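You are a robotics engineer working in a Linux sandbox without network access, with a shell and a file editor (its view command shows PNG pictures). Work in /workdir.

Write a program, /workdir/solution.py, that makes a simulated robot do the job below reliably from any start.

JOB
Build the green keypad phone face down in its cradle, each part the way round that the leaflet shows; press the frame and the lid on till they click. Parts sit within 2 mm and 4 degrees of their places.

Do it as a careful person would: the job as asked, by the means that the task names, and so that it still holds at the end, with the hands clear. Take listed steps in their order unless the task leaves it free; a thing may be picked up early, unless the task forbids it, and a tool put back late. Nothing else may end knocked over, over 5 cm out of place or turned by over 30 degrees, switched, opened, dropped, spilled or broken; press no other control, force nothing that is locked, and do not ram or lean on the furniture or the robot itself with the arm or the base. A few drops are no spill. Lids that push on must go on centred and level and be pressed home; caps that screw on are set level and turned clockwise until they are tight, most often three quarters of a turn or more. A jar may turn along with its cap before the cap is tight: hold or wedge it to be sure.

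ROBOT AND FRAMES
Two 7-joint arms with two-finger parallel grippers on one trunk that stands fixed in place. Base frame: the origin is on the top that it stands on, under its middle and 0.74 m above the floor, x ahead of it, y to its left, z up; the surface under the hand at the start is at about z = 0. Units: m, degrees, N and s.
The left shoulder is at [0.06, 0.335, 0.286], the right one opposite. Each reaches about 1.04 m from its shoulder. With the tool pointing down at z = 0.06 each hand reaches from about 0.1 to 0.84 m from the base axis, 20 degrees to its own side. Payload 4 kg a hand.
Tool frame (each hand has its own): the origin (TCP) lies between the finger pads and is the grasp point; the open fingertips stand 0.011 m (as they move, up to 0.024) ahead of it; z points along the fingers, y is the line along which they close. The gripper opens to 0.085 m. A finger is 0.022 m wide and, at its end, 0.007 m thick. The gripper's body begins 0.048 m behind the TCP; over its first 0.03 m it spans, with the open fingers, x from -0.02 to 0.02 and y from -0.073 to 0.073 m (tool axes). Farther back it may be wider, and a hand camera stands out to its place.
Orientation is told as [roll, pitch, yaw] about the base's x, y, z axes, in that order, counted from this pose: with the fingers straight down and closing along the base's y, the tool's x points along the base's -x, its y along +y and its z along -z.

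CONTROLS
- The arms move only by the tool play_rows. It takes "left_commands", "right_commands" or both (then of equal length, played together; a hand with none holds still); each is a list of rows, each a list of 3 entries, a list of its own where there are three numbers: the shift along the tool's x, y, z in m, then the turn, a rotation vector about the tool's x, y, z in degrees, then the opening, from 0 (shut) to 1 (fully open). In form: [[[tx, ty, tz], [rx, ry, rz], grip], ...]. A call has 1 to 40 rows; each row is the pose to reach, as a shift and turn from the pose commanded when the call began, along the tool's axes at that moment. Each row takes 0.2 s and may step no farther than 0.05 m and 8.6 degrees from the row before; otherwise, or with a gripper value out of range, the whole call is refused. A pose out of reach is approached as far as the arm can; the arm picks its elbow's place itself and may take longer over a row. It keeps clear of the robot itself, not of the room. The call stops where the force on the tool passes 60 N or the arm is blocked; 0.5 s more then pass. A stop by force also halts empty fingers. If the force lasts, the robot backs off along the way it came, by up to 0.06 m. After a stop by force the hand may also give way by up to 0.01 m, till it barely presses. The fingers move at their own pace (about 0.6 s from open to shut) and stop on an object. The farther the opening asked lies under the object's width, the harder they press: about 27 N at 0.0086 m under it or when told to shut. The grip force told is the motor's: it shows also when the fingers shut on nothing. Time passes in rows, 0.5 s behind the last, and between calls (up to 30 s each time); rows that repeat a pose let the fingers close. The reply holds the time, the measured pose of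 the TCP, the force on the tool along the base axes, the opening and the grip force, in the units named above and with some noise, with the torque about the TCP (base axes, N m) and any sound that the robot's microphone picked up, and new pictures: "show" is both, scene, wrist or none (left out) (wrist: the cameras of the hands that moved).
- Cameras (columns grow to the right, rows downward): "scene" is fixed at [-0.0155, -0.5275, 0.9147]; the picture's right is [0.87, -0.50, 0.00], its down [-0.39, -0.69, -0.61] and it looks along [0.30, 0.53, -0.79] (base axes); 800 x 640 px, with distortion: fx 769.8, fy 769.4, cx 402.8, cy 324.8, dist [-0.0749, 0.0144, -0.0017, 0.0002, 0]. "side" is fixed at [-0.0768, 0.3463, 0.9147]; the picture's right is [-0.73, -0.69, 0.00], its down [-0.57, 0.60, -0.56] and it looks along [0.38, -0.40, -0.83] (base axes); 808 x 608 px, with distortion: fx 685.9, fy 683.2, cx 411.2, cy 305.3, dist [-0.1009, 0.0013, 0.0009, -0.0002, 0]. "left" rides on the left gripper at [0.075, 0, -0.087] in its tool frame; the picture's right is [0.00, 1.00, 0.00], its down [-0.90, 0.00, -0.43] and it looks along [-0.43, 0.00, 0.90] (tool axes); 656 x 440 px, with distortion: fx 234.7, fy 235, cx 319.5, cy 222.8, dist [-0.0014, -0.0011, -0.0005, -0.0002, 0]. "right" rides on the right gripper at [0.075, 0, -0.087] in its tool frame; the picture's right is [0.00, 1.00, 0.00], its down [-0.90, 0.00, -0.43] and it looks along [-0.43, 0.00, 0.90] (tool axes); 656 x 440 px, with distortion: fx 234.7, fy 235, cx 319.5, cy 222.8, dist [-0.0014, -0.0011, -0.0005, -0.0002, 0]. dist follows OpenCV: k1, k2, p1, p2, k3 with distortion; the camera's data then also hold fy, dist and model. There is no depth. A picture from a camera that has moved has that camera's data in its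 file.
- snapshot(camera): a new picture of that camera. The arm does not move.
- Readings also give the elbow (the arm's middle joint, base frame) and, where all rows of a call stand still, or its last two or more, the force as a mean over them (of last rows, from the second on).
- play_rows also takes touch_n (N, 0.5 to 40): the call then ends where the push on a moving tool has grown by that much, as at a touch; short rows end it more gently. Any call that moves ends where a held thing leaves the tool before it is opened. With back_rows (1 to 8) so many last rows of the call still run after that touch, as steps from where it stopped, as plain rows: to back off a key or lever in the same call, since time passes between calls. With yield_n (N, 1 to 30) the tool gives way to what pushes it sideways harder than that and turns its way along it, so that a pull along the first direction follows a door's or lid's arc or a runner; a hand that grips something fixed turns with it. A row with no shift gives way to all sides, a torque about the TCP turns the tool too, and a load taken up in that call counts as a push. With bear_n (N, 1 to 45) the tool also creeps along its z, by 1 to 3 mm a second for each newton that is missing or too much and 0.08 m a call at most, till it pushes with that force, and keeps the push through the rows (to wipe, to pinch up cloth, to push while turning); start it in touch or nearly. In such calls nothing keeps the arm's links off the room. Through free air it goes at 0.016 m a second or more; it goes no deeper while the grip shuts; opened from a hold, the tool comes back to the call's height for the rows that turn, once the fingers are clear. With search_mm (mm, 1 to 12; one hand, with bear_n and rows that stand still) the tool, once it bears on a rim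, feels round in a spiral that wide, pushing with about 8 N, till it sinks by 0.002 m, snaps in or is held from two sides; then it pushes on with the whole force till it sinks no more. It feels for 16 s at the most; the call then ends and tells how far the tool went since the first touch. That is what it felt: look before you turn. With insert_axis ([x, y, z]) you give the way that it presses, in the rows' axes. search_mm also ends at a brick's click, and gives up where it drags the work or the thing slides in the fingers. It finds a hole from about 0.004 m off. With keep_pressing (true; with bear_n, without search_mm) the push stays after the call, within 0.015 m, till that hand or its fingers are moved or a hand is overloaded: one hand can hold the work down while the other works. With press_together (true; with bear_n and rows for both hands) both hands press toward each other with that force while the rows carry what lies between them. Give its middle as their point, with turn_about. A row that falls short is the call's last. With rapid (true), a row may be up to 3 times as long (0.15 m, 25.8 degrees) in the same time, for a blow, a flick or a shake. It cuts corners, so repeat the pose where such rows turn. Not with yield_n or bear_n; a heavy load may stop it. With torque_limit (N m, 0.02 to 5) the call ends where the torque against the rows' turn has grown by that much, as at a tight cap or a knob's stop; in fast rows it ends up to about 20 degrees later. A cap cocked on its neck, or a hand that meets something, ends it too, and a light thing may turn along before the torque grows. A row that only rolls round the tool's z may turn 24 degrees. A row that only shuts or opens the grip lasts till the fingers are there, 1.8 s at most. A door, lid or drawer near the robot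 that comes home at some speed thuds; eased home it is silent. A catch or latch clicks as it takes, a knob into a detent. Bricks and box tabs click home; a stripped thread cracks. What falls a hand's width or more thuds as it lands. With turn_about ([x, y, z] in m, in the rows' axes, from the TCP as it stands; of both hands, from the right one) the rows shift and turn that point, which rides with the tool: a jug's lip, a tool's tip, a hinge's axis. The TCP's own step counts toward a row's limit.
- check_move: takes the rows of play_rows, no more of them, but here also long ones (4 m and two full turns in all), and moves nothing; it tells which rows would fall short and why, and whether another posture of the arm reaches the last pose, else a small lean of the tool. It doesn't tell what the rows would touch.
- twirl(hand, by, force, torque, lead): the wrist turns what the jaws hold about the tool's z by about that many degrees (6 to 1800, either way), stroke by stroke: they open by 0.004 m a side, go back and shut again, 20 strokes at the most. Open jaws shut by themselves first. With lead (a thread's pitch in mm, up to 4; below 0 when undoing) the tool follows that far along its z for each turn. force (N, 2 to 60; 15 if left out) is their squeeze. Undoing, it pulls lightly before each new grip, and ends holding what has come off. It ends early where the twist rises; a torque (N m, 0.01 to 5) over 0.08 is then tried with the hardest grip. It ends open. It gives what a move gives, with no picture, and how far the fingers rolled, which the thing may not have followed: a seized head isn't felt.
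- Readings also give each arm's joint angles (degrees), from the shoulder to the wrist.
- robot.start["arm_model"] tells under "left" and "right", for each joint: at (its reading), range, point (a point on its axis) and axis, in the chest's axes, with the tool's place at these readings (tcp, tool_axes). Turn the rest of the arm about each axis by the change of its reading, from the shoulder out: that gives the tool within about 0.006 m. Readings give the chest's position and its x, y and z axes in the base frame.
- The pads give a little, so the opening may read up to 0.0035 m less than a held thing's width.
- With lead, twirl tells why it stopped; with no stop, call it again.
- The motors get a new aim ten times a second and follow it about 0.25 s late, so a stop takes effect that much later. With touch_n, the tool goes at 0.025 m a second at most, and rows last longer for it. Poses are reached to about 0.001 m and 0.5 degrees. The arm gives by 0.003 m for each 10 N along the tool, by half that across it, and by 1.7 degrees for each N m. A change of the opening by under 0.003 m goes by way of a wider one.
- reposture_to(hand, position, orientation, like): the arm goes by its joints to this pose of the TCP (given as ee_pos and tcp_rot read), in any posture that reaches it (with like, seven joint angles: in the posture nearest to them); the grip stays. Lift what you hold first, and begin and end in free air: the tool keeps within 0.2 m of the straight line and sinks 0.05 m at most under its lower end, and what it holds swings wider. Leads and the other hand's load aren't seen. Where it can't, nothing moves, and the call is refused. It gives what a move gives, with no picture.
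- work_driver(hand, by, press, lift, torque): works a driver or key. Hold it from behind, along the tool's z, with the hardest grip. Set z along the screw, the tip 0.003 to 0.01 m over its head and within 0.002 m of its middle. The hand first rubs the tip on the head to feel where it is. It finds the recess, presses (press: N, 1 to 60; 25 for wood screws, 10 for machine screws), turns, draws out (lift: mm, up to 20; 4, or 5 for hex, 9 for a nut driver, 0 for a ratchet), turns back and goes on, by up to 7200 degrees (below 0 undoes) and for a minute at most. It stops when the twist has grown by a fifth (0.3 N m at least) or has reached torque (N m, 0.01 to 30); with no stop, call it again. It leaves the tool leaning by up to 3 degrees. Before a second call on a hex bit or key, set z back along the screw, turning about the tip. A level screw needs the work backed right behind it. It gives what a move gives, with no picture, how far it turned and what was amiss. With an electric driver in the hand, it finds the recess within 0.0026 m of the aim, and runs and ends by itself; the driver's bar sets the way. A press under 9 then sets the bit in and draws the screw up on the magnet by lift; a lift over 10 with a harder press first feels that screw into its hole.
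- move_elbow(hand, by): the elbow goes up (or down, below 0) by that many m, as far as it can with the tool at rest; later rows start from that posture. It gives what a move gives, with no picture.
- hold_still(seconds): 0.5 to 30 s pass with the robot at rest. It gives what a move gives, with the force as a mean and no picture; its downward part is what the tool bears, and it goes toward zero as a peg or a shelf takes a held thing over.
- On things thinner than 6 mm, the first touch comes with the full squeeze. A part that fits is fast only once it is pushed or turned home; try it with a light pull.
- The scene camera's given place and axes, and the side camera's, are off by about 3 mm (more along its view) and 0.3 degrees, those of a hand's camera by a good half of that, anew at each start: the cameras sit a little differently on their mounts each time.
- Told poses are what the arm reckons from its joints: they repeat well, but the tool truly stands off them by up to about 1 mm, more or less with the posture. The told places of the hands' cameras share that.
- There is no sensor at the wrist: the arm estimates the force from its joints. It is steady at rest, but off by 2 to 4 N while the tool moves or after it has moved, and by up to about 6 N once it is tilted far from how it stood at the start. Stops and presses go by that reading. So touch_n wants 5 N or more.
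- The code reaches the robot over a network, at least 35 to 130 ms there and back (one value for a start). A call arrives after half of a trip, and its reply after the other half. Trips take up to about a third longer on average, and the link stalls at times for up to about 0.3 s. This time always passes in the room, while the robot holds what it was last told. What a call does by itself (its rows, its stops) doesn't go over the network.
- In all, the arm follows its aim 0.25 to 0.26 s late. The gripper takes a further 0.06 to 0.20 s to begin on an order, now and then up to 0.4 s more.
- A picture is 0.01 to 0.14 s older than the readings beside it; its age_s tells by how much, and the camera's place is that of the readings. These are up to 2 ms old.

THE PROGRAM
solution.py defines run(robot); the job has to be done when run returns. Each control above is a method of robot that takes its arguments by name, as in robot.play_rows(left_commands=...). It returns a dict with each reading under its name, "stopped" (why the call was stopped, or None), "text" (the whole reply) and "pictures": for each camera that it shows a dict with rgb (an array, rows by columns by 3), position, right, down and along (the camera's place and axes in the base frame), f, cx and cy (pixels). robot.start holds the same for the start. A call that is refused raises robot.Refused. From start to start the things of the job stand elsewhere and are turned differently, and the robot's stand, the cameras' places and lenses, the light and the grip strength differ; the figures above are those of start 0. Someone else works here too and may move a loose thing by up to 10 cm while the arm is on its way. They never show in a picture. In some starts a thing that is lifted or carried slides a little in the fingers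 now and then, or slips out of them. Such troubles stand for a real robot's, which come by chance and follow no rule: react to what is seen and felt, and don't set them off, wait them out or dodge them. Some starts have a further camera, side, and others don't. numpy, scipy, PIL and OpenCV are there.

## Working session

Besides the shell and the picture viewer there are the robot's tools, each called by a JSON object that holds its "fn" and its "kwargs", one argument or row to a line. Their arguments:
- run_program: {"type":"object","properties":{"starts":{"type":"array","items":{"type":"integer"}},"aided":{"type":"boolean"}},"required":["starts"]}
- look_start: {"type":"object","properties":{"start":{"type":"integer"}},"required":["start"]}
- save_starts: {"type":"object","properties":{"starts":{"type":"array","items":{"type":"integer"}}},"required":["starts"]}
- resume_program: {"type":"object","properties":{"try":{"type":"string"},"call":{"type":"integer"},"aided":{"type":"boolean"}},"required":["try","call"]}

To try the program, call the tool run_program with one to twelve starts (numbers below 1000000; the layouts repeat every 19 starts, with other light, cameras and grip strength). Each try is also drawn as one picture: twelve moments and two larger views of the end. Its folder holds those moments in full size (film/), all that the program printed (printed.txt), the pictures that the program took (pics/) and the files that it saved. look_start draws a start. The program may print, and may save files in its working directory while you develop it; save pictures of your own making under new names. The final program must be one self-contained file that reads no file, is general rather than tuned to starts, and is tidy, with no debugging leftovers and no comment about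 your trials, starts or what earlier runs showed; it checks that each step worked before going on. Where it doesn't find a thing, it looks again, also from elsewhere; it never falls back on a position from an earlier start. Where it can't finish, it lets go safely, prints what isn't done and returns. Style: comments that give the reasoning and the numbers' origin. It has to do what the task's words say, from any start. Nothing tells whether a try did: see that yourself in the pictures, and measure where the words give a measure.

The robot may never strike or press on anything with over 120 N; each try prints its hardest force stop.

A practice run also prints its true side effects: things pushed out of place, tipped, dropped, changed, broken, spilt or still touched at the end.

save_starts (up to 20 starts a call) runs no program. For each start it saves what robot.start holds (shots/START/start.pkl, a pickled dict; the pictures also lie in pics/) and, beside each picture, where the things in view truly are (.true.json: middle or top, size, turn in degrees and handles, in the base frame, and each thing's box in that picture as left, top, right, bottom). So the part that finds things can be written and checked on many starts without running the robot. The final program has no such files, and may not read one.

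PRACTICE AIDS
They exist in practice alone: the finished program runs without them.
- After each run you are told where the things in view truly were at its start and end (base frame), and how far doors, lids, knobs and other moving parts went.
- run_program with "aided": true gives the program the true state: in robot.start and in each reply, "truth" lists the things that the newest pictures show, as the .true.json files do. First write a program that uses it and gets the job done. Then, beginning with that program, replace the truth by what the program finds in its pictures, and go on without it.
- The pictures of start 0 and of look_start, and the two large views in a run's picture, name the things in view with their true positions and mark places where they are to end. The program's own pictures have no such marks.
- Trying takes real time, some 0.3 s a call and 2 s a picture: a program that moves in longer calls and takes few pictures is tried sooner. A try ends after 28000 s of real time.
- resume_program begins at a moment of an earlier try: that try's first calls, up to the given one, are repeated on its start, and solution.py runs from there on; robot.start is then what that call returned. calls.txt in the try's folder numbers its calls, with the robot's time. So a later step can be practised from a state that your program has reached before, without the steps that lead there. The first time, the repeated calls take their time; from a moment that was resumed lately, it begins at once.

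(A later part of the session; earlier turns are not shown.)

```bash
cd /workdir && wc src/*.py && sed -n 1,330p src/50_task.py
```

```text
   65   281  1897 src/10_head.py
  169  1190  9106 src/20_models.py
  293  2389 16929 src/30_vision.py
  308  2137 16518 src/40_arm.py
  848  6134 48132 src/50_task.py
 1683 12131 92582 total


# ------------------------------------------------------------------ the leaflet's steps

# A handle is a place midway between two opposite walls, at the height for the fingertips, with its y across them.
# depth: how much of the walls' height the pads then cover; cost: how much worse it is than the part's best handle.
Handle = collections.namedtuple("Handle", "place width depth cost")
# base: what the part sits in; seat: where, in the base's frame; rim: how far the guides round the seat stand over it;
# symmetry: the turn after which it looks and fits the same (0: round); pad: a flat spot (u, z) to press on.
Step = collections.namedtuple("Step", "part base seat rim handles symmetry pad")
# turned: by how much the part's frame is turned within its symmetry; hold: the tool in that frame;
# opening: of the fingers on their way down.
Grip = collections.namedtuple("Grip", "arm turned handle hold opening")


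def walls(width, tips, top, spots, turned=0, middle=0.0):
    """Handles at these spots along two walls, which face across the part or, turned by 90 degrees, along it."""
    return [Handle(shift(middle, 0, tips) @ turn(z=turned) @ shift(spot), width, top - tips, abs(spot) / 2 + turned / 6)
            for spot in spots]


def sides(part, tips, top=None):
    """Handles on a part's own walls. All but the first are for a part that has fallen beside or onto something."""
    spots = (0, 7, -7) if part.small else (0, 12, -12) if part.length < 60 else (0, 16, -16, 32, -32, 48, -48)
    handles = walls(part.width, tips, top or part.body.top, spots)
    if part.length < 60:
        handles += walls(part.length, tips, part.body.top, spots, 90)
    return handles


SHELL_WALL = 4.5   # its height; only the posts at the corners stand higher
# The logic board is only 1.7 mm thick, so it is taken by the metal can on its back.
BY_THE_CAN = walls(25.8, 2.2, 5, [0], 0, 10.15) + walls(23.9, 2.2, 5, [0], 90, 10.15)

# Each seat is the middle of the play (about 0.5 mm each way) that the part has in its guides.
STEPS = [
    Step(SHELL, CRADLE, shift(), 4.0, sides(SHELL, 0.3, SHELL_WALL), 360, (22, 1.5)),
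    Step(EARPIECE, SHELL, shift(55, 0, 1.5) @ turn(z=90), 3.0, sides(EARPIECE, 0.3), 180, (0, 3)),
    Step(DISPLAY, SHELL, shift(21.5, 0, 1.5), 3.0, sides(DISPLAY, 0.3), 360, (0, 3)),
    Step(KEYPAD, SHELL, shift(-29.9, 0, 1.5), 3.0, sides(KEYPAD, 0.3), 360, (0, 3)),
    Step(LOGIC_BOARD, SHELL, shift(-0.2, 0, 4.5), 4.0, BY_THE_CAN, 360, (10, 5)),
    Step(FRAME, SHELL, shift(0, 0, 4.5), 4.0, sides(FRAME, 2.0), 360, (-12, 7)),
    Step(MOTOR, FRAME, shift(26.1, -15, 7), 2.0, sides(MOTOR, 2.4), 180, (0, 6)),
    Step(CAMERA, FRAME, shift(49.8, 0, 7), 2.0, sides(CAMERA, 1.9), 90, (0, 6)),
    Step(LOUDSPEAKER, FRAME, shift(26, 8, 7), 2.0, sides(LOUDSPEAKER, 2.4), 0, (0, 6)),
    Step(BATTERY, FRAME, shift(-22.2, 0, 7), 3.0, sides(BATTERY, 2.0), 360, (0, 6)),
    Step(LID, FRAME, shift(0, 0, 7), 7.0, sides(LID, 3.0), 360, (0, 9))]
CLICKING = (FRAME, LID)

BOARD_LEVEL, CRADLE_LEVEL, STAND_LEVEL = 8.0, 12.0, 15.0   # of their tops, over the mat
LEVELS = (0.0, BOARD_LEVEL, STAND_LEVEL, 22.0)             # where a part may come to lie; the last is the phone
LOOK_HEIGHT = 35.0    # over a grip, for the close pictures
FAIR_MISFIT, FAIR_SUPPORT = 0.4, 0.55   # a part in plain view has a misfit under 0.25 and a support over 0.65
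FIRM = 12.0           # N of squeeze
# The farthest that the hand can lean each way, 25 mm clear of the mat. Together they make a quarter turn.
TURNING_LEANS = (52, -38)


def level(pose, z=None):
    """The pose laid flat, at its own height or another."""
    return shift(pose[0, 3], pose[1, 3], pose[2, 3] if z is None else z) @ turn(z=heading(pose))


def tilt(pose):
    return np.degrees(np.arccos(min(abs(pose[2, 2]), 1.0)))


def apart(a, b):
    """The distance between two poses in the table plane."""
    return norm(a[:2, 3] - b[:2, 3])


def holding(handle, lean, flip):
    """The tool in a part's frame, leaning about the line along which it closes, its camera to one end or the other."""
    tool = turn(y=lean) @ turn(z=flip) @ DOWN
    # A leaning pad touches the part in a triangle at its lower corner; the triangle's middle goes to the handle.
    lower, reach = -np.sign(round(tool[2, 0], 6)), tip_reach(handle.width)
    inset = min(handle.depth / (3 * abs(np.tan(np.radians(lean))) + 1e-6), 4)   # the smallest walls end 5 mm off
    contact, corner = apply(tool, [(lower * (PAD_HALF_WIDTH - inset), 0, reach),
                                   (lower * PAD_HALF_WIDTH, 0, reach)])
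    return handle.place @ shift(-contact[0], 0, -corner[2]) @ tool


def levelled(handle, pose, share):
    """The handle of a sloping part, rolled toward the level about its lower wall by this share of the slope."""
    slope = np.degrees(np.arcsin((pose @ handle.place)[2, 1]))
    lower = shift(y=-np.sign(slope) * handle.width / 2)
    return handle._replace(place=handle.place @ lower @ turn(x=-slope * share) @ np.linalg.inv(lower),
                           cost=handle.cost + abs(slope) * (0.5 + share))


def handles_at(step, pose):
    """The handles of a part at this pose. On a slope the fingers may need to stand more upright than the part."""
    return [levelled(handle, pose, share) for handle in step.handles
            for share in ((0, 0.5, 1) if tilt(pose) > 5 else (0,))]


def lifted(grip, pose, height):
    """The tool at this height over its grip on a part at this pose."""
    return shift(*(pose @ grip.handle.place)[:3, 2] * height) @ pose @ grip.hold


def finger_points(opening):
    """Points on the fingers' ends and outsides in the tool's frame, with 1 mm to spare."""
    half, tip = opening / 2, tip_reach(opening)
    return np.array([(x, side * (half + out), tip - up) for x in (-12, -6, 0, 6, 12) for side in (1, -1)
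                     for out, up in ((0, 0), (8, 0), (11, 8), (17, 18), (25, 30))])


def angles_for(step, span=360):
    span = min(span, step.symmetry)
    return np.arange(-span / 2, span / 2 + 0.1, 7.5 if step.part.small else 4)


def spread_for(step, u, v, z, lean, yaw):
    """A spread for fit. A small part's lean does not show in a picture, nor a round one's yaw."""
    lean = min(lean, 0.3) if step.part.small else lean
    return u, v, z, lean, lean, yaw if step.symmetry else 0.01


def covers(face, pose, points, margin=0):
    """Which points lie over or under the rectangle round a face of a thing at this pose."""
    local = apply(np.linalg.inv(pose), points)[..., :2]
    return ((face.outline.min(axis=0) - margin < local) & (local < face.outline.max(axis=0) + margin)).all(axis=-1)


def fingertips_on(point, angle):
    """The upright tool, with this heading, whose shut fingertips end at the point."""
    return shift(*point) @ turn(z=angle) @ DOWN @ shift(z=-tip_reach(0))


# ------------------------------------------------------------------ the job

class Record:
    """What has happened so far with the part whose turn it is, so that no mistake is made twice."""

    def __init__(self, pose):
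        self.last_seen = self.lost_at = pose     # where it last lay, and where the hand was when trouble came
        self.grip = None                         # the one last planned
        self.mistaken = []                       # spots where a close look did not show it
        self.failed = []                         # places of handles that did not hold
        self.unreached = []                      # grips that the arm could not get to
        self.misses = 0                          # how often the fingers closed past it
        self.drags = []                          # directions in which it has been dragged


class Job:
    def __init__(self, robot):
        self.room = Room()
        self.arms = {side: Arm(robot, side, self.room) for side in OUTWARD}
        self.arm = self.arms["right"]            # the one at work; the other is parked
        self.cradle = None                       # as last seen
        self.furniture = []                      # the boards and stands with their poses
        self.built = {CRADLE: np.eye(4)}         # what is in place, in the cradle's frame
        self.lying = {}                          # the loose parts, as last seen
        self.clearing = None                     # an arm and a spot where it can turn a part over
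        self.record = Record(np.eye(4))

    def use(self, arm):
        for other in self.arms.values():
            if other is not arm:
                other.park()
        self.arm = arm

    def seat(self, step):
        return self.cradle @ self.built[step.base] @ step.seat

    def things(self, but):
        """All known things with their poses, but for this one."""
        poses = {**self.lying, **{thing: self.cradle @ pose for thing, pose in self.built.items()}}
        return [(thing, pose) for thing, pose in poses.items() if thing is not but] + self.furniture

    def on_phone(self, pose):
        return covers(SHELL.body, self.cradle, pose[:3, 3])

    def note(self, *args):
        pass

    # ---- finding

    def survey(self, offset=0.0):
        """Pictures of the whole table, 130 mm apart so that each spot is clear of the fingers in one of them.
        Each hand is rolled toward the trunk to take in the space beside it."""
        views = []
        for arm in sorted(self.arms.values(), key=lambda arm: arm is not self.arm):
            self.use(arm)
            outward, snapshots = OUTWARD[arm.side], []
            arm.opening = FULL_OPENING
            for y in {"left": (360, 230, 100), "right": (-480, -350, -220, -90)}[arm.side]:
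                arm.travel(shift(340, y - offset * outward, 125) @ turn(y=10) @ turn(z=90 * outward) @ DOWN, height=100)
                snapshots.append(arm.snapshot())
            if arm.gain is None:
                arm.calibrate(snapshots)
            views += [View(*snapshot, arm.mount, arm.gain) for snapshot in snapshots]
        return views

    def sight_parts(self, views, steps):
        """Find the parts of these steps in a survey, face up on their stands, the frame and the lid near the mat."""
        taken = [(SHELL.body, self.cradle)]
        # Large parts first: they are the surer finds, and their details must not pass for small parts.
        for step in sorted(steps, key=lambda step: (step.part is LID, -step.part.length)):
            finds = self.search_table(views, step, [3.0 if step.part in CLICKING else STAND_LEVEL], taken)
            misfit, pose = min(finds, key=lambda find: find[0])
            self.note("survey", step.part, [], pose, misfit, 0)
            if misfit < FAIR_MISFIT:
                self.lying[step.part] = pose
                taken.append((step.part.body, pose))

    def take_stock(self):
        """Find the cradle, the leaflet and the parts as they are laid out."""
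        for offset in (0.0, 65.0, 30.0):
            try:
                views = self.survey(offset)
            except Trouble as trouble:
                self.recover(trouble)
                continue
            misfit, self.cradle = search(CRADLE, views, shift(300, 0, CRADLE_LEVEL), 240, np.arange(-180, 180, 4), 3.0)
            if misfit < FAIR_MISFIT:
                break
        else:
            raise Trouble("the cradle is not to be seen")
        self.room.leaflet_foot = find_leaflet(views, self.cradle)[1:]
        self.sight_parts(views, STEPS)
        boards = find_patches(views, "board", level(self.cradle, BOARD_LEVEL), 560, 2.0)
        self.furniture = [(block("board", short, long, BOARD_LEVEL, "board"), level(pose, 0))
                          for pose, short, long in boards if 150 < short < long < 280]
        # A stand is two thirds as large as its part, and ends 13 mm short of a long one's ends.
        self.furniture += [(block("stand", max(part.length * 2 / 3, part.length - 26), part.width * 2 / 3,
                                  STAND_LEVEL - BOARD_LEVEL, "slate"), level(pose, BOARD_LEVEL))
                           for part, pose in self.lying.items() if part not in CLICKING]

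    def allowing(self, taken=(), margin=0):
        """A test for where a part can be: before the leaflet, short of the neighbouring workplaces, not within the
        faces that are taken and not where it was looked for in vain."""
        def allowed(points):
            x, y = points[..., 0], points[..., 1]
            a, b = self.room.leaflet_foot
            free = (0 < x) & (x < a + b * y) & (-600 < y - self.cradle[1, 3]) & (y - self.cradle[1, 3] < 420)
            for face, pose in taken:
                free &= ~covers(face, pose, points, margin)
            for pose in self.record.mistaken:
                free &= np.hypot(x - pose[0, 3], y - pose[1, 3]) > 12
            return free
        return allowed

    def lookalikes(self, step, tumbled=False):
        """The faces in sight, with their poses, whose paint is like the one by which a small part is known."""
        order = list(self.built)
        covered = order[1:order.index(step.base)]
        paint = "gold" if step.part is EARPIECE and not tumbled else step.part.body.paint
        return [(face, pose) for thing, pose in self.things(step.part) if step.part.small and thing not in covered
                for face in thing.faces if face.paint and alike(face.paint, paint)]

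    def search_table(self, views, step, levels, taken):
        """The best misfit and pose of a part, face up, in each picture of a survey and at each level. A large
        part may lie across two pictures."""
        part = step.part
        areas = [([view], view.camera[1, 3], 260) for view in views] + [(views, -60, 480)] * (not part.small)
        return [search(part, some, shift(270, y, z), reach, angles_for(step), 1.25 if part.small else 2.5,
                       self.allowing(taken)) for some, y, reach in areas for z in levels]

    def seek(self, views, step):
        """The likeliest place in a survey for a part that has got lost, or None. It may lie on anything, a small
        one on any of its faces, and most likely near the way that it was carried."""
        part, start, end = step.part, self.record.last_seen, self.record.lost_at

        def doubt(misfit, pose, lookalikes):   # what is seen at a slant may be 8 mm from where it seems to be
            detour = apart(start, pose) + apart(pose, end) - apart(start, end)
            return misfit + min(detour / 3000, 0.2) + 0.15 * (not self.allowing(lookalikes, 8)(pose[:3, 3]))

        lookalikes = self.lookalikes(step)
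        finds = [(doubt(misfit, pose, lookalikes), pose)
                 for misfit, pose in self.search_table(views, step, LEVELS, lookalikes) if misfit < FAIR_MISFIT + 0.1]
        if part.small:
            lookalikes = self.lookalikes(step, tumbled=True)
            finds += [(doubt(0.15, pose, lookalikes), pose) for view in views
                      for pose, _, _ in find_tumbled(part, view, shift(270, view.camera[1, 3], 10), 260, 0.8, 6)
                      if self.allowing(lookalikes)(pose[:3, 3])]
        return min(finds, key=lambda find: find[0], default=(0, None))[1]

    def leads(self, step):
        """Places to look for a lost part: the three likeliest from each of three surveys, taken from other spots."""
        for offset in (0.0, 65.0, 30.0):
            views = self.survey(offset)
            self.sight_parts(views, [later for later in STEPS if later.part not in (step.part, *self.built)])
            for _ in range(3):
                lead = self.seek(views, step)
                if lead is not None:
                    self.note("survey", step.part, [], lead, 0, 0)
                    yield lead

    def measure(self, step, views, guess, reach, span):
        """The pose of a part that lies face up in these close views, or None."""
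        part = step.part
        allowed = self.allowing(self.lookalikes(step) if reach > 20 else ())
        finds = sorted((search(part, views, level(guess, z), reach, angles_for(step, span),
                               0.7 if part.small else 1.5, allowed) for z in range(0, 32, 4)), key=lambda find: find[0])
        misfit, starts = finds[0][0], [pose for _, pose in finds[:3]]
        if not part.small:   # it may lean on something
            starts += [starts[0] @ turn(x, y) for x in (0, -14, 14) for y in (0, -6, 6) if x or y]
        pose, support = best_fit(part.edges, views, starts, spread_for(step, 5, 5, 5, 4, 5), 4 if part.small else 8)
        self.note("measure", part, views, pose, misfit, support)
        return pose if support > max(FAIR_SUPPORT, misfit + 0.36) else None

    def sight_base(self, step, views, poses):
        """Renew the poses of the cradle and of the step's base from views that show the part at these poses.

        The arm's reckoning is off by a millimetre or two, differently in each posture; that drops out when seat and
        part are taken from the same pictures."""
        def clear_of(parts):
            things = [(part, self.cradle @ self.built[part]) for part in parts]
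            return [view.without((step.part, pose), *things) for view, pose in zip(views, poses)]

        order = list(self.built)
        clear, known = clear_of(order[1:]), level(self.cradle, CRADLE_LEVEL)
        pose, support = fit(CRADLE.edges, clear, self.cradle, (4, 4, 2, 0.25, 0.25, 2), known, rough=7)
        if support < 0.75:
            start = search(CRADLE, clear, known, 12, np.arange(-4, 5), 1.0)[1]
            pose, support = fit(CRADLE.edges, clear, start, (4, 4, 2, 0.25, 0.25, 2), known, rough=7)
        self.note("cradle", CRADLE, clear, pose, 0, support)
        if support < 0.6:
            raise Trouble("the cradle does not show clearly")
        self.cradle = pose
        if step.base is not CRADLE:   # the phone has some play in the cradle
            clear = clear_of(order[order.index(step.base) + 1:])
            pose, support = fit(step.base.edges, clear, self.cradle @ self.built[step.base],
                                (0.4, 0.4, 0.01, 0.01, 0.01, 0.3), rough=3)
            self.note("base", step.base, clear, pose, 0, support)
            if support > 0.7:
                self.built[step.base] = between(self.cradle, pose)
```

```bash
cd /workdir && sed -n 331,760p src/50_task.py
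```

```text
    # ---- picking

    def ground(self, part, points, margin=0):
        """How high the mat or anything known on it stands at each of these points, this part aside."""
        heights = np.zeros(len(points))
        for thing, pose in self.things(part):
            inside = covers(thing.body, pose, points, margin)
            if inside.any():
                depth = thing.body.top - apply(np.linalg.inv(pose), points)[:, 2]
                heights = np.maximum(heights, (points[:, 2] + depth) * inside)
        return heights

    def hindrance(self, part, tool, opening, margin=0):
        """How deep the fingers would reach into anything but this part."""
        points = apply(tool, finger_points(opening))
        return max(0.0, (self.ground(part, points, margin) - points[:, 2]).max())

    def plan(self, step, pose, goal):
        """The best grip that an arm can take at the part's pose and bring to the goal, or None. The costs count
        like degrees of lean."""
        options = []
        for turned, handle in [(turned, handle) for turned in np.arange(0, 360, step.symmetry or 30)
                               for handle in handles_at(step, pose @ turn(z=turned))]:
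            start = pose @ turn(z=turned)
            place = start @ handle.place
            failures = sum(apart(place, failed) < 4 and norm(np.cross(place[:3, 1], failed[:3, 1])) < 0.08
                           for failed in self.record.failed)
            cost = handle.cost + 25 * failures + abs(wrap(heading(start) - heading(goal))) / 4
            leans = [0] if step.part.small and norm(handle.place[:2, 3]) else range(-40, 41, 5)
            for arm, flip, lean in itertools.product(self.arms.values(), (180, 0), leans):
                # Upright fingers hold best, and the camera sees best from the upper side of a lean.
                awkward = abs(lean) * (2 if step.part.height < 6.5 else 1) + 15 * (lean * (flip - 90) > 0)
                options.append((cost + awkward + 3 * (flip == 0) + 4 * (arm is not self.arm),
                                arm, turned, handle, lean, flip))
        best, least = None, np.inf
        for cost, arm, turned, handle, lean, flip in sorted(options, key=lambda option: option[0]):
            if cost >= least:
                break
            start, hold = pose @ turn(z=turned), holding(handle, lean, flip)
            margin = min(self.room.margin(arm.side, shift(z=z) @ place @ hold)
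                         for place in (start, goal) for z in (0, LOOK_HEIGHT))
            cost += 3 * max(0, 12 - margin) + 20 * sum(grip.arm is arm and norm(rotvec(between(grip.hold, hold))) < 15
                                                       for grip in self.record.unreached)
            if margin <= 0 or cost >= least:
                continue
            # A millimetre of hindrance may be an error of the pictures; each further one costs pad on the walls.
            # Things may also stand 3 mm from where they seem to.
            extra, opening = min((extra + sum(price * max(0, self.hindrance(step.part, start @ hold, opening, near) - 1)
                                              for near, price in ((0, 9), (3, 3))), opening)
                                 for extra, opening in ((0, handle.width + 8), (5, handle.width + 4.5)))
            cost += extra
            if cost < least and margin < 40:   # far from all limits the way between the two is free as well
                first, last = (shift(z=LOOK_HEIGHT) @ place @ hold for place in (start, goal))
                twist = posture(arm.side, first, 20)[2]
                _, spare = next(self.room.routes(arm.side, first, last, twist, opening), (None, -np.inf))
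                cost += 8 * max(0, 6 - spare)
            if cost < least:
                best, least = Grip(arm, turned, handle, hold, opening), cost
        self.record.grip = best
        return best

    def cramp(self, step, pose, margin=0):
        """The hindrance to the fingers at the freest handle of a part at this pose."""
        return min(self.hindrance(step.part, pose @ holding(handle, 0, 0), handle.width + 4.5, margin)
                   for handle in handles_at(step, pose))

    def failures_at(self, part, pose):
        return sum(covers(part.body, pose, failed[:3, 3], 8) for failed in self.record.failed)

    def ways_out(self, step, pose):
        """The ways to drag a part: each as its cost, the shut fingers on the part's top, and the shift."""
        part = step.part
        rim, top = apply(pose, part.rim), apply(pose, (step.pad[0], 0, step.pad[1]))

        def blocked(push):   # how much of the rim would be inside other things or within 30 mm of the leaflet
            moved = rim + push
            return np.mean((self.ground(part, moved) > rim[:, 2] + 1.5) | ~self.allowing()(moved + (30, 0, 0)))

        for angle in range(0, 360, 15):
            direction = turn(z=angle)[:3, 0]
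            # Next to a wall only the fingers' narrow side gets near enough, and only over the part's far edge.
            tools = [fingertips_on(top + ahead * direction, angle) for ahead in (0, 5, min(10, part.width / 2 + 7))]
            tool = next((tool for tool in tools if self.hindrance(part, tool, 0, 1) < 0.5), None)
            repeats = sum(direction @ earlier > 0.7 for earlier in self.record.drags)
            for distance in range(5, 141, 5) if tool is not None else ():
                push = direction * distance
                if blocked(push) > blocked(0) or self.hindrance(part, shift(*push) @ tool, 0) > 0.5:
                    break
                if distance >= 15 and distance % 10:
                    under = self.ground(part, rim + push, 2)
                    there = level(shift(*push) @ pose, under.max())
                    # Room at any handle will do, but room at the best one is better, and so is even ground.
                    cramps = self.cramp(step, there, 4), self.cramp(step._replace(handles=step.handles[:1]), there, 4)
                    cost = np.maximum(cramps, 1) @ (10, 3) + 25 * (np.ptp(under) > 1) + 15 * repeats + distance / 4
                    yield cost, tool, shift(*push)

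    def drag(self, step, pose):
        """Slide a part that has fallen among other things to where the fingers have more room. The fingertips' rubber
        grips its top better than the mat holds it. Returns about where it is then, or None if there is no way."""
        if self.on_phone(pose):   # its guides are in the way
            return None
        for _, tool, push in sorted(self.ways_out(step, pose), key=lambda way: way[0]):
            options = [(min(self.room.margin(arm.side, place) for place in (either, push @ either)), arm, either)
                       for arm in self.arms.values() for either in (tool, tool @ turn(z=180))]
            margin, arm, tool = max(options, key=lambda option: min(option[0], 10) + (option[1] is self.arm))
            if margin > 0:
                print(f"The {step.part.name} leaves no room for the fingers.")
                self.use(arm)
                arm.opening = 0.0
                arm.travel(shift(z=15) @ tool)
                arm.feel(shift(z=-8) @ tool, 1.5)
                arm.send(straight(arm.aim, push @ arm.aim, 3.6), bear_n=7)   # the reading is off by up to 4 N
                self.note("dragged", step.part, [], push @ pose, norm(push[:3, 3]), 0)
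                arm.rise(max(10, CARRY_HEIGHT - tips_height(arm.aim, 0)))
                self.record.failed = []
                self.record.drags.append(push[:3, 3] / norm(push[:3, 3]))
                return push @ pose
        return None

    def look_over(self, grip, pose):
        """Two close views of a part at this pose, the last from over the grip."""
        arm, over = grip.arm, shift(z=LOOK_HEIGHT) @ pose @ grip.hold
        self.use(arm)
        arm.opening = FULL_OPENING
        steps = ((0, 50, 0), (0, -50, 0), (0, 50, 25), (0, -50, 25), (45, 0, 0), (-45, 0, 0), (0, 0, 30))
        beside = arm.freest([shift(*apply(turn(z=heading(over)), step)) @ over for step in steps])
        views = []
        for stop in (beside, over):
            arm.travel(stop)
            views.append(arm.look())
        return views

    def approach(self, step):
        """Bring a hand over the part, face up, and measure it from two sides; returns the grip and the part's pose."""
        part, record, leads, drags = step.part, self.record, self.leads(step), 0
        for _ in range(16):
            guess = self.lying[part] if part in self.lying else next(leads, None)
            if guess is None:
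                break
            grip, pose = self.plan(step, guess, self.seat(step)), None
            if grip:
                views = self.look_over(grip, guess @ turn(z=grip.turned))
                pose = self.measure(step, views, guess, 16, 45)
            self.lying.pop(part, None)
            if pose is not None and apart(guess, pose) < 10 and norm(rotvec(between(guess, pose))) < 12:
                self.lying[part] = record.last_seen = pose
                stuck = self.cramp(step, pose) > 2.5 + 2 * drags or self.failures_at(part, pose) > 1
                moved = self.drag(step, pose) if stuck else None
                if moved is not None:
                    self.lying[part], drags = moved, drags + 1
                    continue
                grip = record.grip = self.plan(step, pose, self.seat(step)) or grip   # the close look may change it
                pose = pose @ turn(z=grip.turned)
                self.use(grip.arm)
                grip.arm.opening = FULL_OPENING
                grip.arm.travel(shift(z=LOOK_HEIGHT) @ pose @ grip.hold)
                return grip, pose
            if grip and pose is None:   # someone may have moved it by up to 100 mm
                pose = self.measure(step, views[1:], guess, 110, 360)
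            if grip and pose is None and part.small:
                pose = self.right(step, guess)
                leads = leads if pose is None else self.leads(step)
            if pose is None:
                record.mistaken.append(guess)
            else:
                self.lying[part] = record.last_seen = pose
        record.mistaken = []
        raise Trouble(f"the {part.name} is not to be found")

    def see_held(self, step, view, held, just_gripped=False):
        """The held part in the tool's frame. The pads fix its place across them and its yaw.

        The camera rides along, so a shift along the pads and one along the fingers look much alike. Closing may lift
        a part by a millimetre or two and does not shift it; later on, a larger change has to be a slide."""
        def loose(slide, up):
            lean = 0.3 if part.small else 2.0
            return (slide, 0.4, up, lean, lean, 0.3) if abs(held[1, 1]) > 0.7 else (0.4, slide, up, lean, lean, 0.3)

        part, start = step.part, view.tool @ held
        pose, support = fit(part.edges, [view], start, loose(0.3, 1.5) if just_gripped else loose(0.6, 0.5))
        if support < FAIR_SUPPORT or abs(between(start, pose)[2, 3]) > 2.5:
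            pose, support = fit(part.edges, [view], search(part, [view], start, 12, [0], 0.7)[1], loose(3, 0.5))
        self.note("held", part, [view], pose, 0, support)
        # Between the fingers a small part may lie in shade too deep to show its edges.
        return between(view.tool, pose) if support > FAIR_SUPPORT else held

    def pick(self, step, grip, pose):
        """Take the part up; returns its pose in the tool's frame."""
        part, arm, handle = step.part, grip.arm, grip.handle
        self.record.failed.append(pose @ handle.place)
        arm.opening = handle.width + 8
        # High enough for the fingers to be over whatever stands beside the part.
        lift = max(part.height + 4 - handle.place[2, 3], self.hindrance(part, pose @ grip.hold, arm.opening, 3) + 3)
        arm.move(lifted(grip, pose, lift), 12)
        view = arm.look()
        pose, support = fit(part.edges, [view], pose, spread_for(step, 2, 2, 0.3, 0.3, 1), rough=3)
        self.note("last", part, [view], pose, 0, support)
        if support < FAIR_SUPPORT - 0.1:   # from so near, a small error in its height costs support
            raise Trouble(f"the {part.name} is no longer under the hand")
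        # Two pictures give the height to 1 mm, a touch beside the walls to 0.3 mm: the fingertips come down on the
        # part's own ground, on the board under its stand, or beside the can on the logic board.
        floors = [part.body.top] if part is LOGIC_BOARD else [0, BOARD_LEVEL - STAND_LEVEL]
        if grip.opening != arm.opening:
            arm.set_opening(grip.opening)
        arm.move(lifted(grip, pose, lift))
        arm.feel(lifted(grip, pose, floors[-1] - 7 - handle.place[2, 3]), 1.5)
        floor = tips_height(between(pose @ handle.place, arm.pose), arm.width) + handle.place[2, 3]
        self.note("ground", part, [], pose, floor, 0)
        if self.on_phone(pose):   # there the fingers may have gone down past its base
            floor = max(floor, min(0, self.seat(step)[2, 3] - pose[2, 3]))
        elif tilt(pose) < 2.5 or part is LOGIC_BOARD:
            for height in floors:
                if abs(floor - height) < 3:
                    pose, floor = pose @ shift(z=floor - height), height
                    pose = fit(part.edges, [view], pose, spread_for(step, 2, 2, 0.01, 0.3, 1))[0]
        if floor > handle.place[2, 3] + handle.depth - 1.2:
            raise Trouble(f"the fingers met something on the way down to the {part.name}")
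        arm.settle(lifted(grip, pose, max(-1.5 * self.record.misses, floor + 0.5 - handle.place[2, 3])), 0.45)
        # Fingers that shut in one go flick a light part up when one of them meets it first. So they first push it to
        # the middle without clamping it; 3 mm under its width then squeeze with about 10 N.
        arm.set_opening(handle.width + 1.2)
        arm.set_opening(handle.width - 3)
        if arm.holds() and arm.squeeze < FIRM:
            arm.set_opening(handle.width - 6.5)
        self.note("closed", part, [], pose, arm.width, arm.squeeze)
        if abs(arm.width - handle.width) > 2 or not arm.holds():
            self.record.misses += 1
            raise Trouble(f"the fingers closed to {arm.width:.1f} mm on the {part.name}")
        # Closing centres the part and squares it to the pads; its height and its place along the pads stay.
        x, _, z = between(arm.pose, pose @ grip.hold)[:3, 3]
        held = shift(x, 0, z) @ np.linalg.inv(grip.hold)
        arm.rise(max(12, CARRY_HEIGHT - tips_height(arm.pose, arm.width, apply(held, part.rim))), 5)
        del self.lying[part]
        self.record.failed.pop()
        return self.see_held(step, arm.look(), held, just_gripped=True)

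    # ---- turning a small part face up

    def find_clearing(self):
        """An arm and a spot of bare mat, with a heading, where that arm can lean its hand both ways."""
        points = grid(level(self.cradle, 0), 75, 4.0)
        bare = (paint_maps(self.survey(), points, ["mat"])["mat"] < 0.45) & self.allowing()(points)
        space = cv2.distanceTransform(np.pad(bare, 1).astype(np.uint8), cv2.DIST_L2, 5)[1:-1:5, 1:-1:5] * 4
        holds = [holding(walls(15, 0.3, 6, [0])[0], lean, 0) for lean in (0, *TURNING_LEANS)]
        options = []
        # The leaning fingers need 36 mm of bare mat all round.
        for point in points[::5, ::5][space >= min(36, 0.8 * space.max())]:
            for arm, angle in itertools.product(self.arms.values(), range(0, 360, 45)):
                spot = shift(*point) @ turn(z=angle)
                margin = min(self.room.margin(arm.side, shift(z=40) @ spot @ hold) for hold in holds)
                options.append((min(margin, 35) - apart(spot, self.cradle) / 10, arm, spot))
        return max(options, key=lambda option: option[0])[1:]

    def outline(self, step, guess):
        """A tumbled part near the guess as a plain block with its pose, or None. It is looked at from straight above,
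        where its place does not depend on its height."""
        part, allowed = step.part, self.allowing(self.lookalikes(step, tumbled=True))
        for _ in range(2):
            poses = [shift(*guess[:2, 3], guess[2, 3] + 45) @ turn(z=heading(self.arm.aim) + angle) @ DOWN
                     @ shift(-TOLD_MOUNT[0, 3]) for angle in (0, 45, -45, 90, -90, 135, -135, 180)]
            arms = [arm for arm in self.arms.values() if self.room.margin(arm.side, arm.freest(poses)) > 0]
            if not arms:
                return None
            self.use(self.arm if self.arm in arms else arms[0])
            self.arm.travel(self.arm.freest(poses))
            view = self.arm.look()
            patches = [patch for patch in find_tumbled(part, view, level(guess) @ shift(z=part.height), 40, 0.4, 3.5)
                       if allowed(patch[0][:3, 3])]
            if not patches:
                return None
            pose, short, long = min(patches, key=lambda patch: apart(patch[0], guess))
            pose = level(pose, self.ground(part, pose[None, :3, 3])[0])
            moved, guess = norm((pose - guess)[:3, 3]), pose
            self.note("outline", part, [view], pose, long, short)
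            if moved < 5:
                break
        # Of the part's three sizes, the one that is not seen is its height now.
        _, _, height = min(itertools.permutations((part.length, part.width, part.height)),
                           key=lambda sizes: abs(sizes[0] - short) + abs(sizes[1] - long))
        return block(part.name, short, long, height, part.body.paint), pose

    def right(self, step, guess):
        """Bring a small part that lies on its back or side a quarter turn on, or first to a spot with room for that.
        Returns where it is then, or None if it isn't near the guess.

        All turns go the same way about the part's long level axis, so its face is up after three at the most."""
        found = self.outline(step, guess)
        if found is None or self.failures_at(*found) > 3:
            return None
        body, pose = found
        print(f"The {step.part.name} does not lie face up.")
        if self.clearing is None:
            self.clearing = self.find_clearing()
        arm, clearing = self.clearing
        # Of the headings that its outline allows, the one nearest to the clearing's is taken.
        period = (step.symmetry or 1) if body.width - body.length < 2 else 180
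        pose = shift(*pose[:3, 3]) @ turn(z=heading(clearing) + wrap(heading(pose) - heading(clearing), period))
        # The pad's corner goes 2 mm past the part's middle, which shortens its fall when it is let go.
        handle = walls(body.width, 0.3, 13, [0])[0]
        first, second = (holding(handle, lean, 0) for lean in TURNING_LEANS)
        if apart(pose, clearing) > 20 or self.room.margin(arm.side, level(pose, 20) @ first) < 0:
            tumbled = step._replace(part=body, handles=sides(body, 0.3), symmetry=180, pad=(0, body.height))
            stuck = self.cramp(tumbled, pose) > 2.5 or self.failures_at(body, pose) > 1
            moved = self.drag(tumbled, pose) if stuck and body.height < 8 else None   # a taller one would topple
            grip = self.plan(tumbled, pose, clearing)
            if moved is not None or grip is None:
                return moved
            arm, handle, first, second = grip.arm, grip.handle, grip.hold, grip.hold
            pose = pose @ turn(z=grip.turned)
        self.lying[step.part] = pose
        self.record.failed.append(pose @ handle.place)
        self.use(arm)
        arm.opening = handle.width + 8
        arm.travel(shift(z=25) @ pose @ first)
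        arm.feel(level(pose, -5) @ first, 1.5)   # the fingertips stay on the ground, or they ride up a thin part
        while arm.squeeze < 8 and arm.opening > 0:
            arm.set_opening(max(0.0, arm.opening - 3.5))
        self.note("grabbed", step.part, [], pose, arm.width, arm.squeeze)
        if not arm.holds():
            raise Trouble(f"the fingers missed the tumbled {step.part.name}")
        arm.rise(max(10, CARRY_HEIGHT - tips_height(arm.pose, arm.width)), 5)
        del self.lying[step.part]
        self.record.failed.pop()
        over = shift(z=CARRY_HEIGHT) @ clearing
        arm.travel(over @ first)
        arm.move(over @ second)
        arm.move(shift(z=15) @ clearing @ second, 10)
        arm.feel(shift(z=-5) @ clearing @ second)
        arm.rise(0.7)
        arm.set_opening(arm.width + 4)
        arm.rise(CARRY_HEIGHT)
        self.note("turned", step.part, [], clearing, first is not second, 0)
        return clearing

    # ---- placing

    def place(self, step, held):
        part, arm = step.part, self.arm
        width = arm.width
        arm.travel(shift(z=step.rim + 10) @ self.seat(step) @ np.linalg.inv(held), load=apply(held, part.rim))
        self.lying[part] = self.seat(step)   # the first place to look if it slips out from now on
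        for again in (True, False):
            if not arm.holds():
                raise Trouble(f"the {part.name} has left the fingers")
            view = arm.look()
            held = self.see_held(step, view, held)
            self.sight_base(step, [view], [view.tool @ held])
            goal = self.seat(step) @ np.linalg.inv(held)
            if again:
                arm.move(shift(z=step.rim + 3) @ goal)
        # Thin parts sink below the shell's wall. Fingers that open on that wall would drag the shell out of the
        # cradle, so they stay 0.8 mm over it and the part falls the last 3 mm into its guides.
        fall = (self.cradle[2, 3] + SHELL_WALL + 0.8 - tips_height(goal, width)) * (step.base is SHELL)
        arm.settle(shift(z=fall if fall > 0 else step.rim + 0.8) @ goal)
        self.note("over", part, [], arm.pose @ held, 0, 0)
        if fall <= 0:
            arm.feel(shift(z=-5) @ goal)   # the arm gives 0.3 mm a newton, so a touch is felt 2 mm past the contact
        self.note("down", part, [], arm.pose @ held, arm.pose[2, 3] - goal[2, 3], fall)
        arm.set_opening(width + 2.5)
        arm.rise(part.height + 3, 3)

    def inspect(self, step):
        """How the part lies relative to its seat, from a slanting view and one from nearly above."""
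        part, arm = step.part, self.arm
        arm.set_opening(FULL_OPENING)   # ahead of the move, as fingers that fly open shake the camera
        slanting = shift(z=max(0.0, self.seat(step)[2, 3] + part.height + 28 - arm.aim[2, 3])) @ arm.aim
        above = arm.freest([shift(*apply(turn(z=heading(slanting)), aside)) @ slanting
                            for aside in ((55, 0, 0), (0, 50, 0), (0, -50, 0))])
        views = []
        for stop in (slanting, above):
            arm.move(stop)
            views.append(arm.look())
        self.sight_base(step, views, [self.seat(step)] * 2)
        seat = self.seat(step)
        pose, support = fit(part.edges, views, seat, spread_for(step, 3, 3, 2, 2, 5))
        if support < 0.75:
            start = search(part, views, shift(z=step.rim) @ seat, 12, angles_for(step, 30), 0.7)[1]
            pose, support = max((pose, support), fit(part.edges, views, start, spread_for(step, 3, 3, 2, 4, 5)),
                                key=lambda found: found[1])
        self.note("seated", part, views, pose, 0, support)
        if support < FAIR_SUPPORT:
            raise Trouble(f"the {part.name} is not to be seen at its place")
        return between(seat, pose)

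    def touch_top(self, step, offset):
        """Put the shut fingertips on a part that lies at this offset from its seat; returns how far its top stands
        over where it belongs."""
        arm, (u, z) = self.arm, step.pad
        seat = self.seat(step)
        top, home = apply(seat @ offset, (u, 0, z)), apply(seat, (u, 0, z))
        tool = arm.freest([fingertips_on(top, heading(arm.aim) + angle) for angle in (0, 90, -90, 180)])
        arm.opening = 0.0
        arm.travel(shift(z=max(10.0, arm.aim[2, 3] - tool[2, 3])) @ tool, height=0)
        arm.move(shift(z=5) @ tool, 10)
        if not arm.feel(shift(z=-7) @ tool):
            raise Trouble(f"the fingertips did not meet the {step.part.name}")
        height = tips_height(arm.pose, 0) - home[2]
        self.note("touch", step.part, [], arm.pose, height, offset[2, 3])
        return height

    def nudge(self, step, offset):
        """With the fingertips on a part that rests on its guides, slide it to its seat and once round that. As it
        drops in, the push fades."""
        arm, seat = self.arm, level(self.seat(step))
        start = shift(z=-1.3) @ arm.pose   # 1.3 mm past the touch press with about 4 N
        home = seat @ np.linalg.inv(level(offset, 0)) @ between(seat, start)
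        circle = [shift(1.2 * np.cos(angle), 1.2 * np.sin(angle)) @ home for angle in np.radians(range(0, 361, 45))]
        arm.send([start] + straight(start, home, 1.5, 2.0) + circle + [home])
        self.note("slid", step.part, [], arm.pose, arm.force[2], arm.pose[2, 3] - start[2, 3])
        arm.aim = arm.pose.copy()

    def clicked(self):
        return any("snap" in arm.heard for arm in self.arms.values())

    def press(self):
        """With the fingertips on the part, press till it has clicked; the touch that set it down may have done it."""
        for force in (15, 30, 44):
            self.arm.send([self.arm.aim] * 8, bear_n=force)
            if self.clicked():
                return

    def make_sure(self, step):
        """See and feel that the part that was set down is home, and help it there if it is only just off.

        Off its seat a part rides 2 mm or more up on a guide. The limits below lie between that and the errors of
        picture and touch, which are up to 0.8 mm, 1 degree of lean and 3 degrees of yaw for the small parts."""
        part, home = step.part, False
        for tries_left in (3, 2, 1, 0):
            offset = self.inspect(step)
```

```bash
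cd /workdir && sed -n 761,860p src/50_task.py; cat dev/x_drop.py; cat dev/hook.py
```

```text
            off, yaw = norm(offset[:2, 3]), abs(heading(offset))
            flat = part.small or offset[2, 3] < 1 and tilt(offset) < 1.5
            if home and (self.clicked() or off < 1.5 and yaw < 3.5 and flat or off < 2 and not tries_left):
                self.built[part] = self.built[step.base] @ step.seat @ level(offset, 0)
                self.lying.pop(part, None)
                return
            if not self.clicked() and (off > 5 or yaw > 10 or not tries_left):
                break
            height = self.touch_top(step, offset)
            if part in CLICKING:
                if not self.clicked() and (off > 1.5 or yaw > 1.5 or tries_left < 3):
                    self.nudge(step, offset)
                else:
                    self.press()
                if not self.clicked() and tries_left < 3:
                    self.press()
                home = self.clicked()
            else:
                home = height < 0.8
                if not (home and off < 1.5 and yaw < 3.5 and flat):
                    self.nudge(step, offset)
            self.arm.rise(10, 4)
        self.lying[part] = self.seat(step) @ offset
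        raise Trouble(f"the {part.name} did not go home")

    def let_go(self, reset=False):
        """Set down what the hand may hold, right where it is, and lift the hand clear. To reset the arm is to park
        it, which gets it out of an awkward posture."""
        arm = self.arm
        try:
            arm.aim = arm.pose.copy()
            if arm.holds():
                arm.feel(shift(z=-tips_height(arm.pose, arm.width) - 3) @ arm.aim, 4.5)
                arm.rise(1.0)
            arm.set_opening(min(arm.width + 6, FULL_OPENING))
            arm.rise(max(0.0, CARRY_HEIGHT - tips_height(arm.pose, arm.width)))
            if reset:
                arm.park()
        except Trouble as trouble:
            print(f"While letting go, {trouble}.")

    def recover(self, trouble):
        print(f"Trying again: {trouble}.")
        self.record.lost_at = self.arm.pose
        if isinstance(trouble, OutOfReach) and self.record.grip:
            self.record.unreached.append(self.record.grip)
        self.let_go(reset=isinstance(trouble, OutOfReach))

    def install(self, step):
        self.record = Record(self.lying.get(step.part, self.cradle))
        for arm in self.arms.values():
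            arm.heard = ""
        checked = False   # whether the part has been looked over in the phone since it was last held
        for _ in range(10):
            try:
                if self.arm.contorted():
                    self.arm.park()
                if not (step.part in CLICKING and self.clicked()):   # else a lift would take the phone along
                    grip, pose = self.approach(step)
                    seat = self.seat(step)
                    # A part that slipped out over its seat may have fallen right in.
                    askew = abs(wrap(heading(pose) - heading(seat), step.symmetry or 1))
                    if checked or apart(pose, seat) > 3 or askew > 8:
                        checked = False
                        self.place(step, self.pick(step, grip, pose))
                checked = True
                return self.make_sure(step)
            except Trouble as trouble:
                self.note("trouble", step.part, [], self.arm.pose, 0, 0)
                self.recover(trouble)
        raise Trouble(f"the {step.part.name} could not be put in")

    def assemble(self):
        self.take_stock()
        for step in STEPS:
            self.install(step)
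        self.arm.rise(80, 30)


def run(robot):
    job = Job(robot)
    try:
        job.assemble()
        print("The phone is built; the frame and the lid have clicked.")
    except Trouble as trouble:
        job.let_go()
        print(f"Not done: {trouble}. Not in place:", ", ".join(step.part.name for step in STEPS
                                                               if step.part not in job.built))

# ---- experiment: drop every part once on its way
_place=Job.place; _install=Job.install; _done=set(); _rng=[None]
def _p(job,step,held):
    arm=job.arm
    if _rng[0] is None: _rng[0]=np.random.default_rng(int(abs(_rob.start['left_joint angles'][0])*10+abs(_rob.start['right_joint angles'][3])*1000))
    g=_rng[0]
    if step.part not in _done and DROP(step):
        _done.add(step.part)
        over=shift(z=step.rim+10)@job.seat(step)@np.linalg.inv(held)
        poses=next(job.room.routes(arm.side,arm.aim,over,arm.joints[6]*OUTWARD[arm.side],arm.width,apply(held,step.part.rim)))[0]; k=int(g.integers(max(1,len(poses)//4),len(poses)))
        arm.play(poses[:k])
        if step.part.small:
            p=shift(z=8)@arm.aim@turn(y=-g.uniform(20,45))
            if job.room.margin(arm.side,p)>0: arm.move(p)
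        arm.set_opening(arm.width+5); arm.look()
        job.note('drop',step.part,[],arm.pose@held,0,0)
        raise Trouble('dropped '+step.part.name)
    _place(job,step,held)
def _i(job,step):
    try: _install(job,step)
    except Trouble as t:
        print('GAVE UP',t)
        if step.part in (SHELL,FRAME): raise
Job.place=_p; Job.install=_i
DROP=lambda step:True


# ---- development logging
import pickle, time, traceback
np.set_printoptions(precision=2, suppress=True, linewidth=200)
_N={'front shell':SHELL,'earpiece':EARPIECE,'small display':DISPLAY,'rubber keypad':KEYPAD,'logic board':LOGIC_BOARD,'middle frame':FRAME,'vibration motor':MOTOR,'square camera':CAMERA,'round loudspeaker':LOUDSPEAKER,'slim battery':BATTERY,'battery lid':LID}
_L=[]; _T={}; _V=[]
class _R:
    def __init__(s,r): s._r=r; s.start=r.start; s.Refused=r.Refused; s.n=0; s.t=0
    def __getattr__(s,k):
        f=getattr(s._r,k)
        def g(**kw):
            r=f(**kw); s.n+=1
            for t in r.get('truth',[]) or []: _T[t['name']]=dict(t,call=s.n)
            s.t=r.get('t',s.t)
            if k=='check_move':
                if 'short' in r['text']: _L.append(dict(kind='veto',n=s.n,text=r['text'],kw=kw))
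            elif k!='snapshot': _L.append(dict(kind='call',n=s.n,f=k,kw=kw,reply={a:b for a,b in r.items() if a not in('pictures','truth')},truth={t['name']:(t['centre'],t['yaw'],t.get('tilt'),t['foot_top_z']) for t in r.get('truth',[]) or [] if t['name'] in _N}))
            return r
        return g
_vi=View.__init__
def _init(self,*a):
    _vi(self,*a); self.id=len(_V); _V.append((dict({k:x for k,x in a[0].items() if k!='rgb'},png=cv2.imencode('.png',a[0]['rgb'])[1].tobytes()),)+a[1:]+(dict(_T),))
View.__init__=_init
def _note(job,tag,part,views,pose,a,b):
    arm=job.arm
    _L.append(dict(kind='note',tag=tag,part=part.name,views=[v.id for v in views],pose=np.copy(pose),a=a,b=b,n=_rob.n,t=_rob.t,truth=dict(_T),side=arm.side,tool=arm.pose.copy(),aim=arm.aim.copy(),cradle=None if job.cradle is None else job.cradle.copy(),built={k.name:v.copy() for k,v in job.built.items()},lying={k.name:v.copy() for k,v in job.lying.items()},force=arm.force,width=arm.width))
Job.note=_note
_run=run
def run(robot):
    global _rob
    _rob=_R(robot)
    for t in robot.start.get('truth',[]) or []: _T[t['name']]=t
    try: _run(_rob)
    except Exception: print(traceback.format_exc()[-900:])
    import resource; print('calls',_rob.n,'t',_rob.t,'MB',resource.getrusage(0).ru_maxrss>>10)
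    pickle.dump((_L,_V),open('log.pkl','wb'))
```

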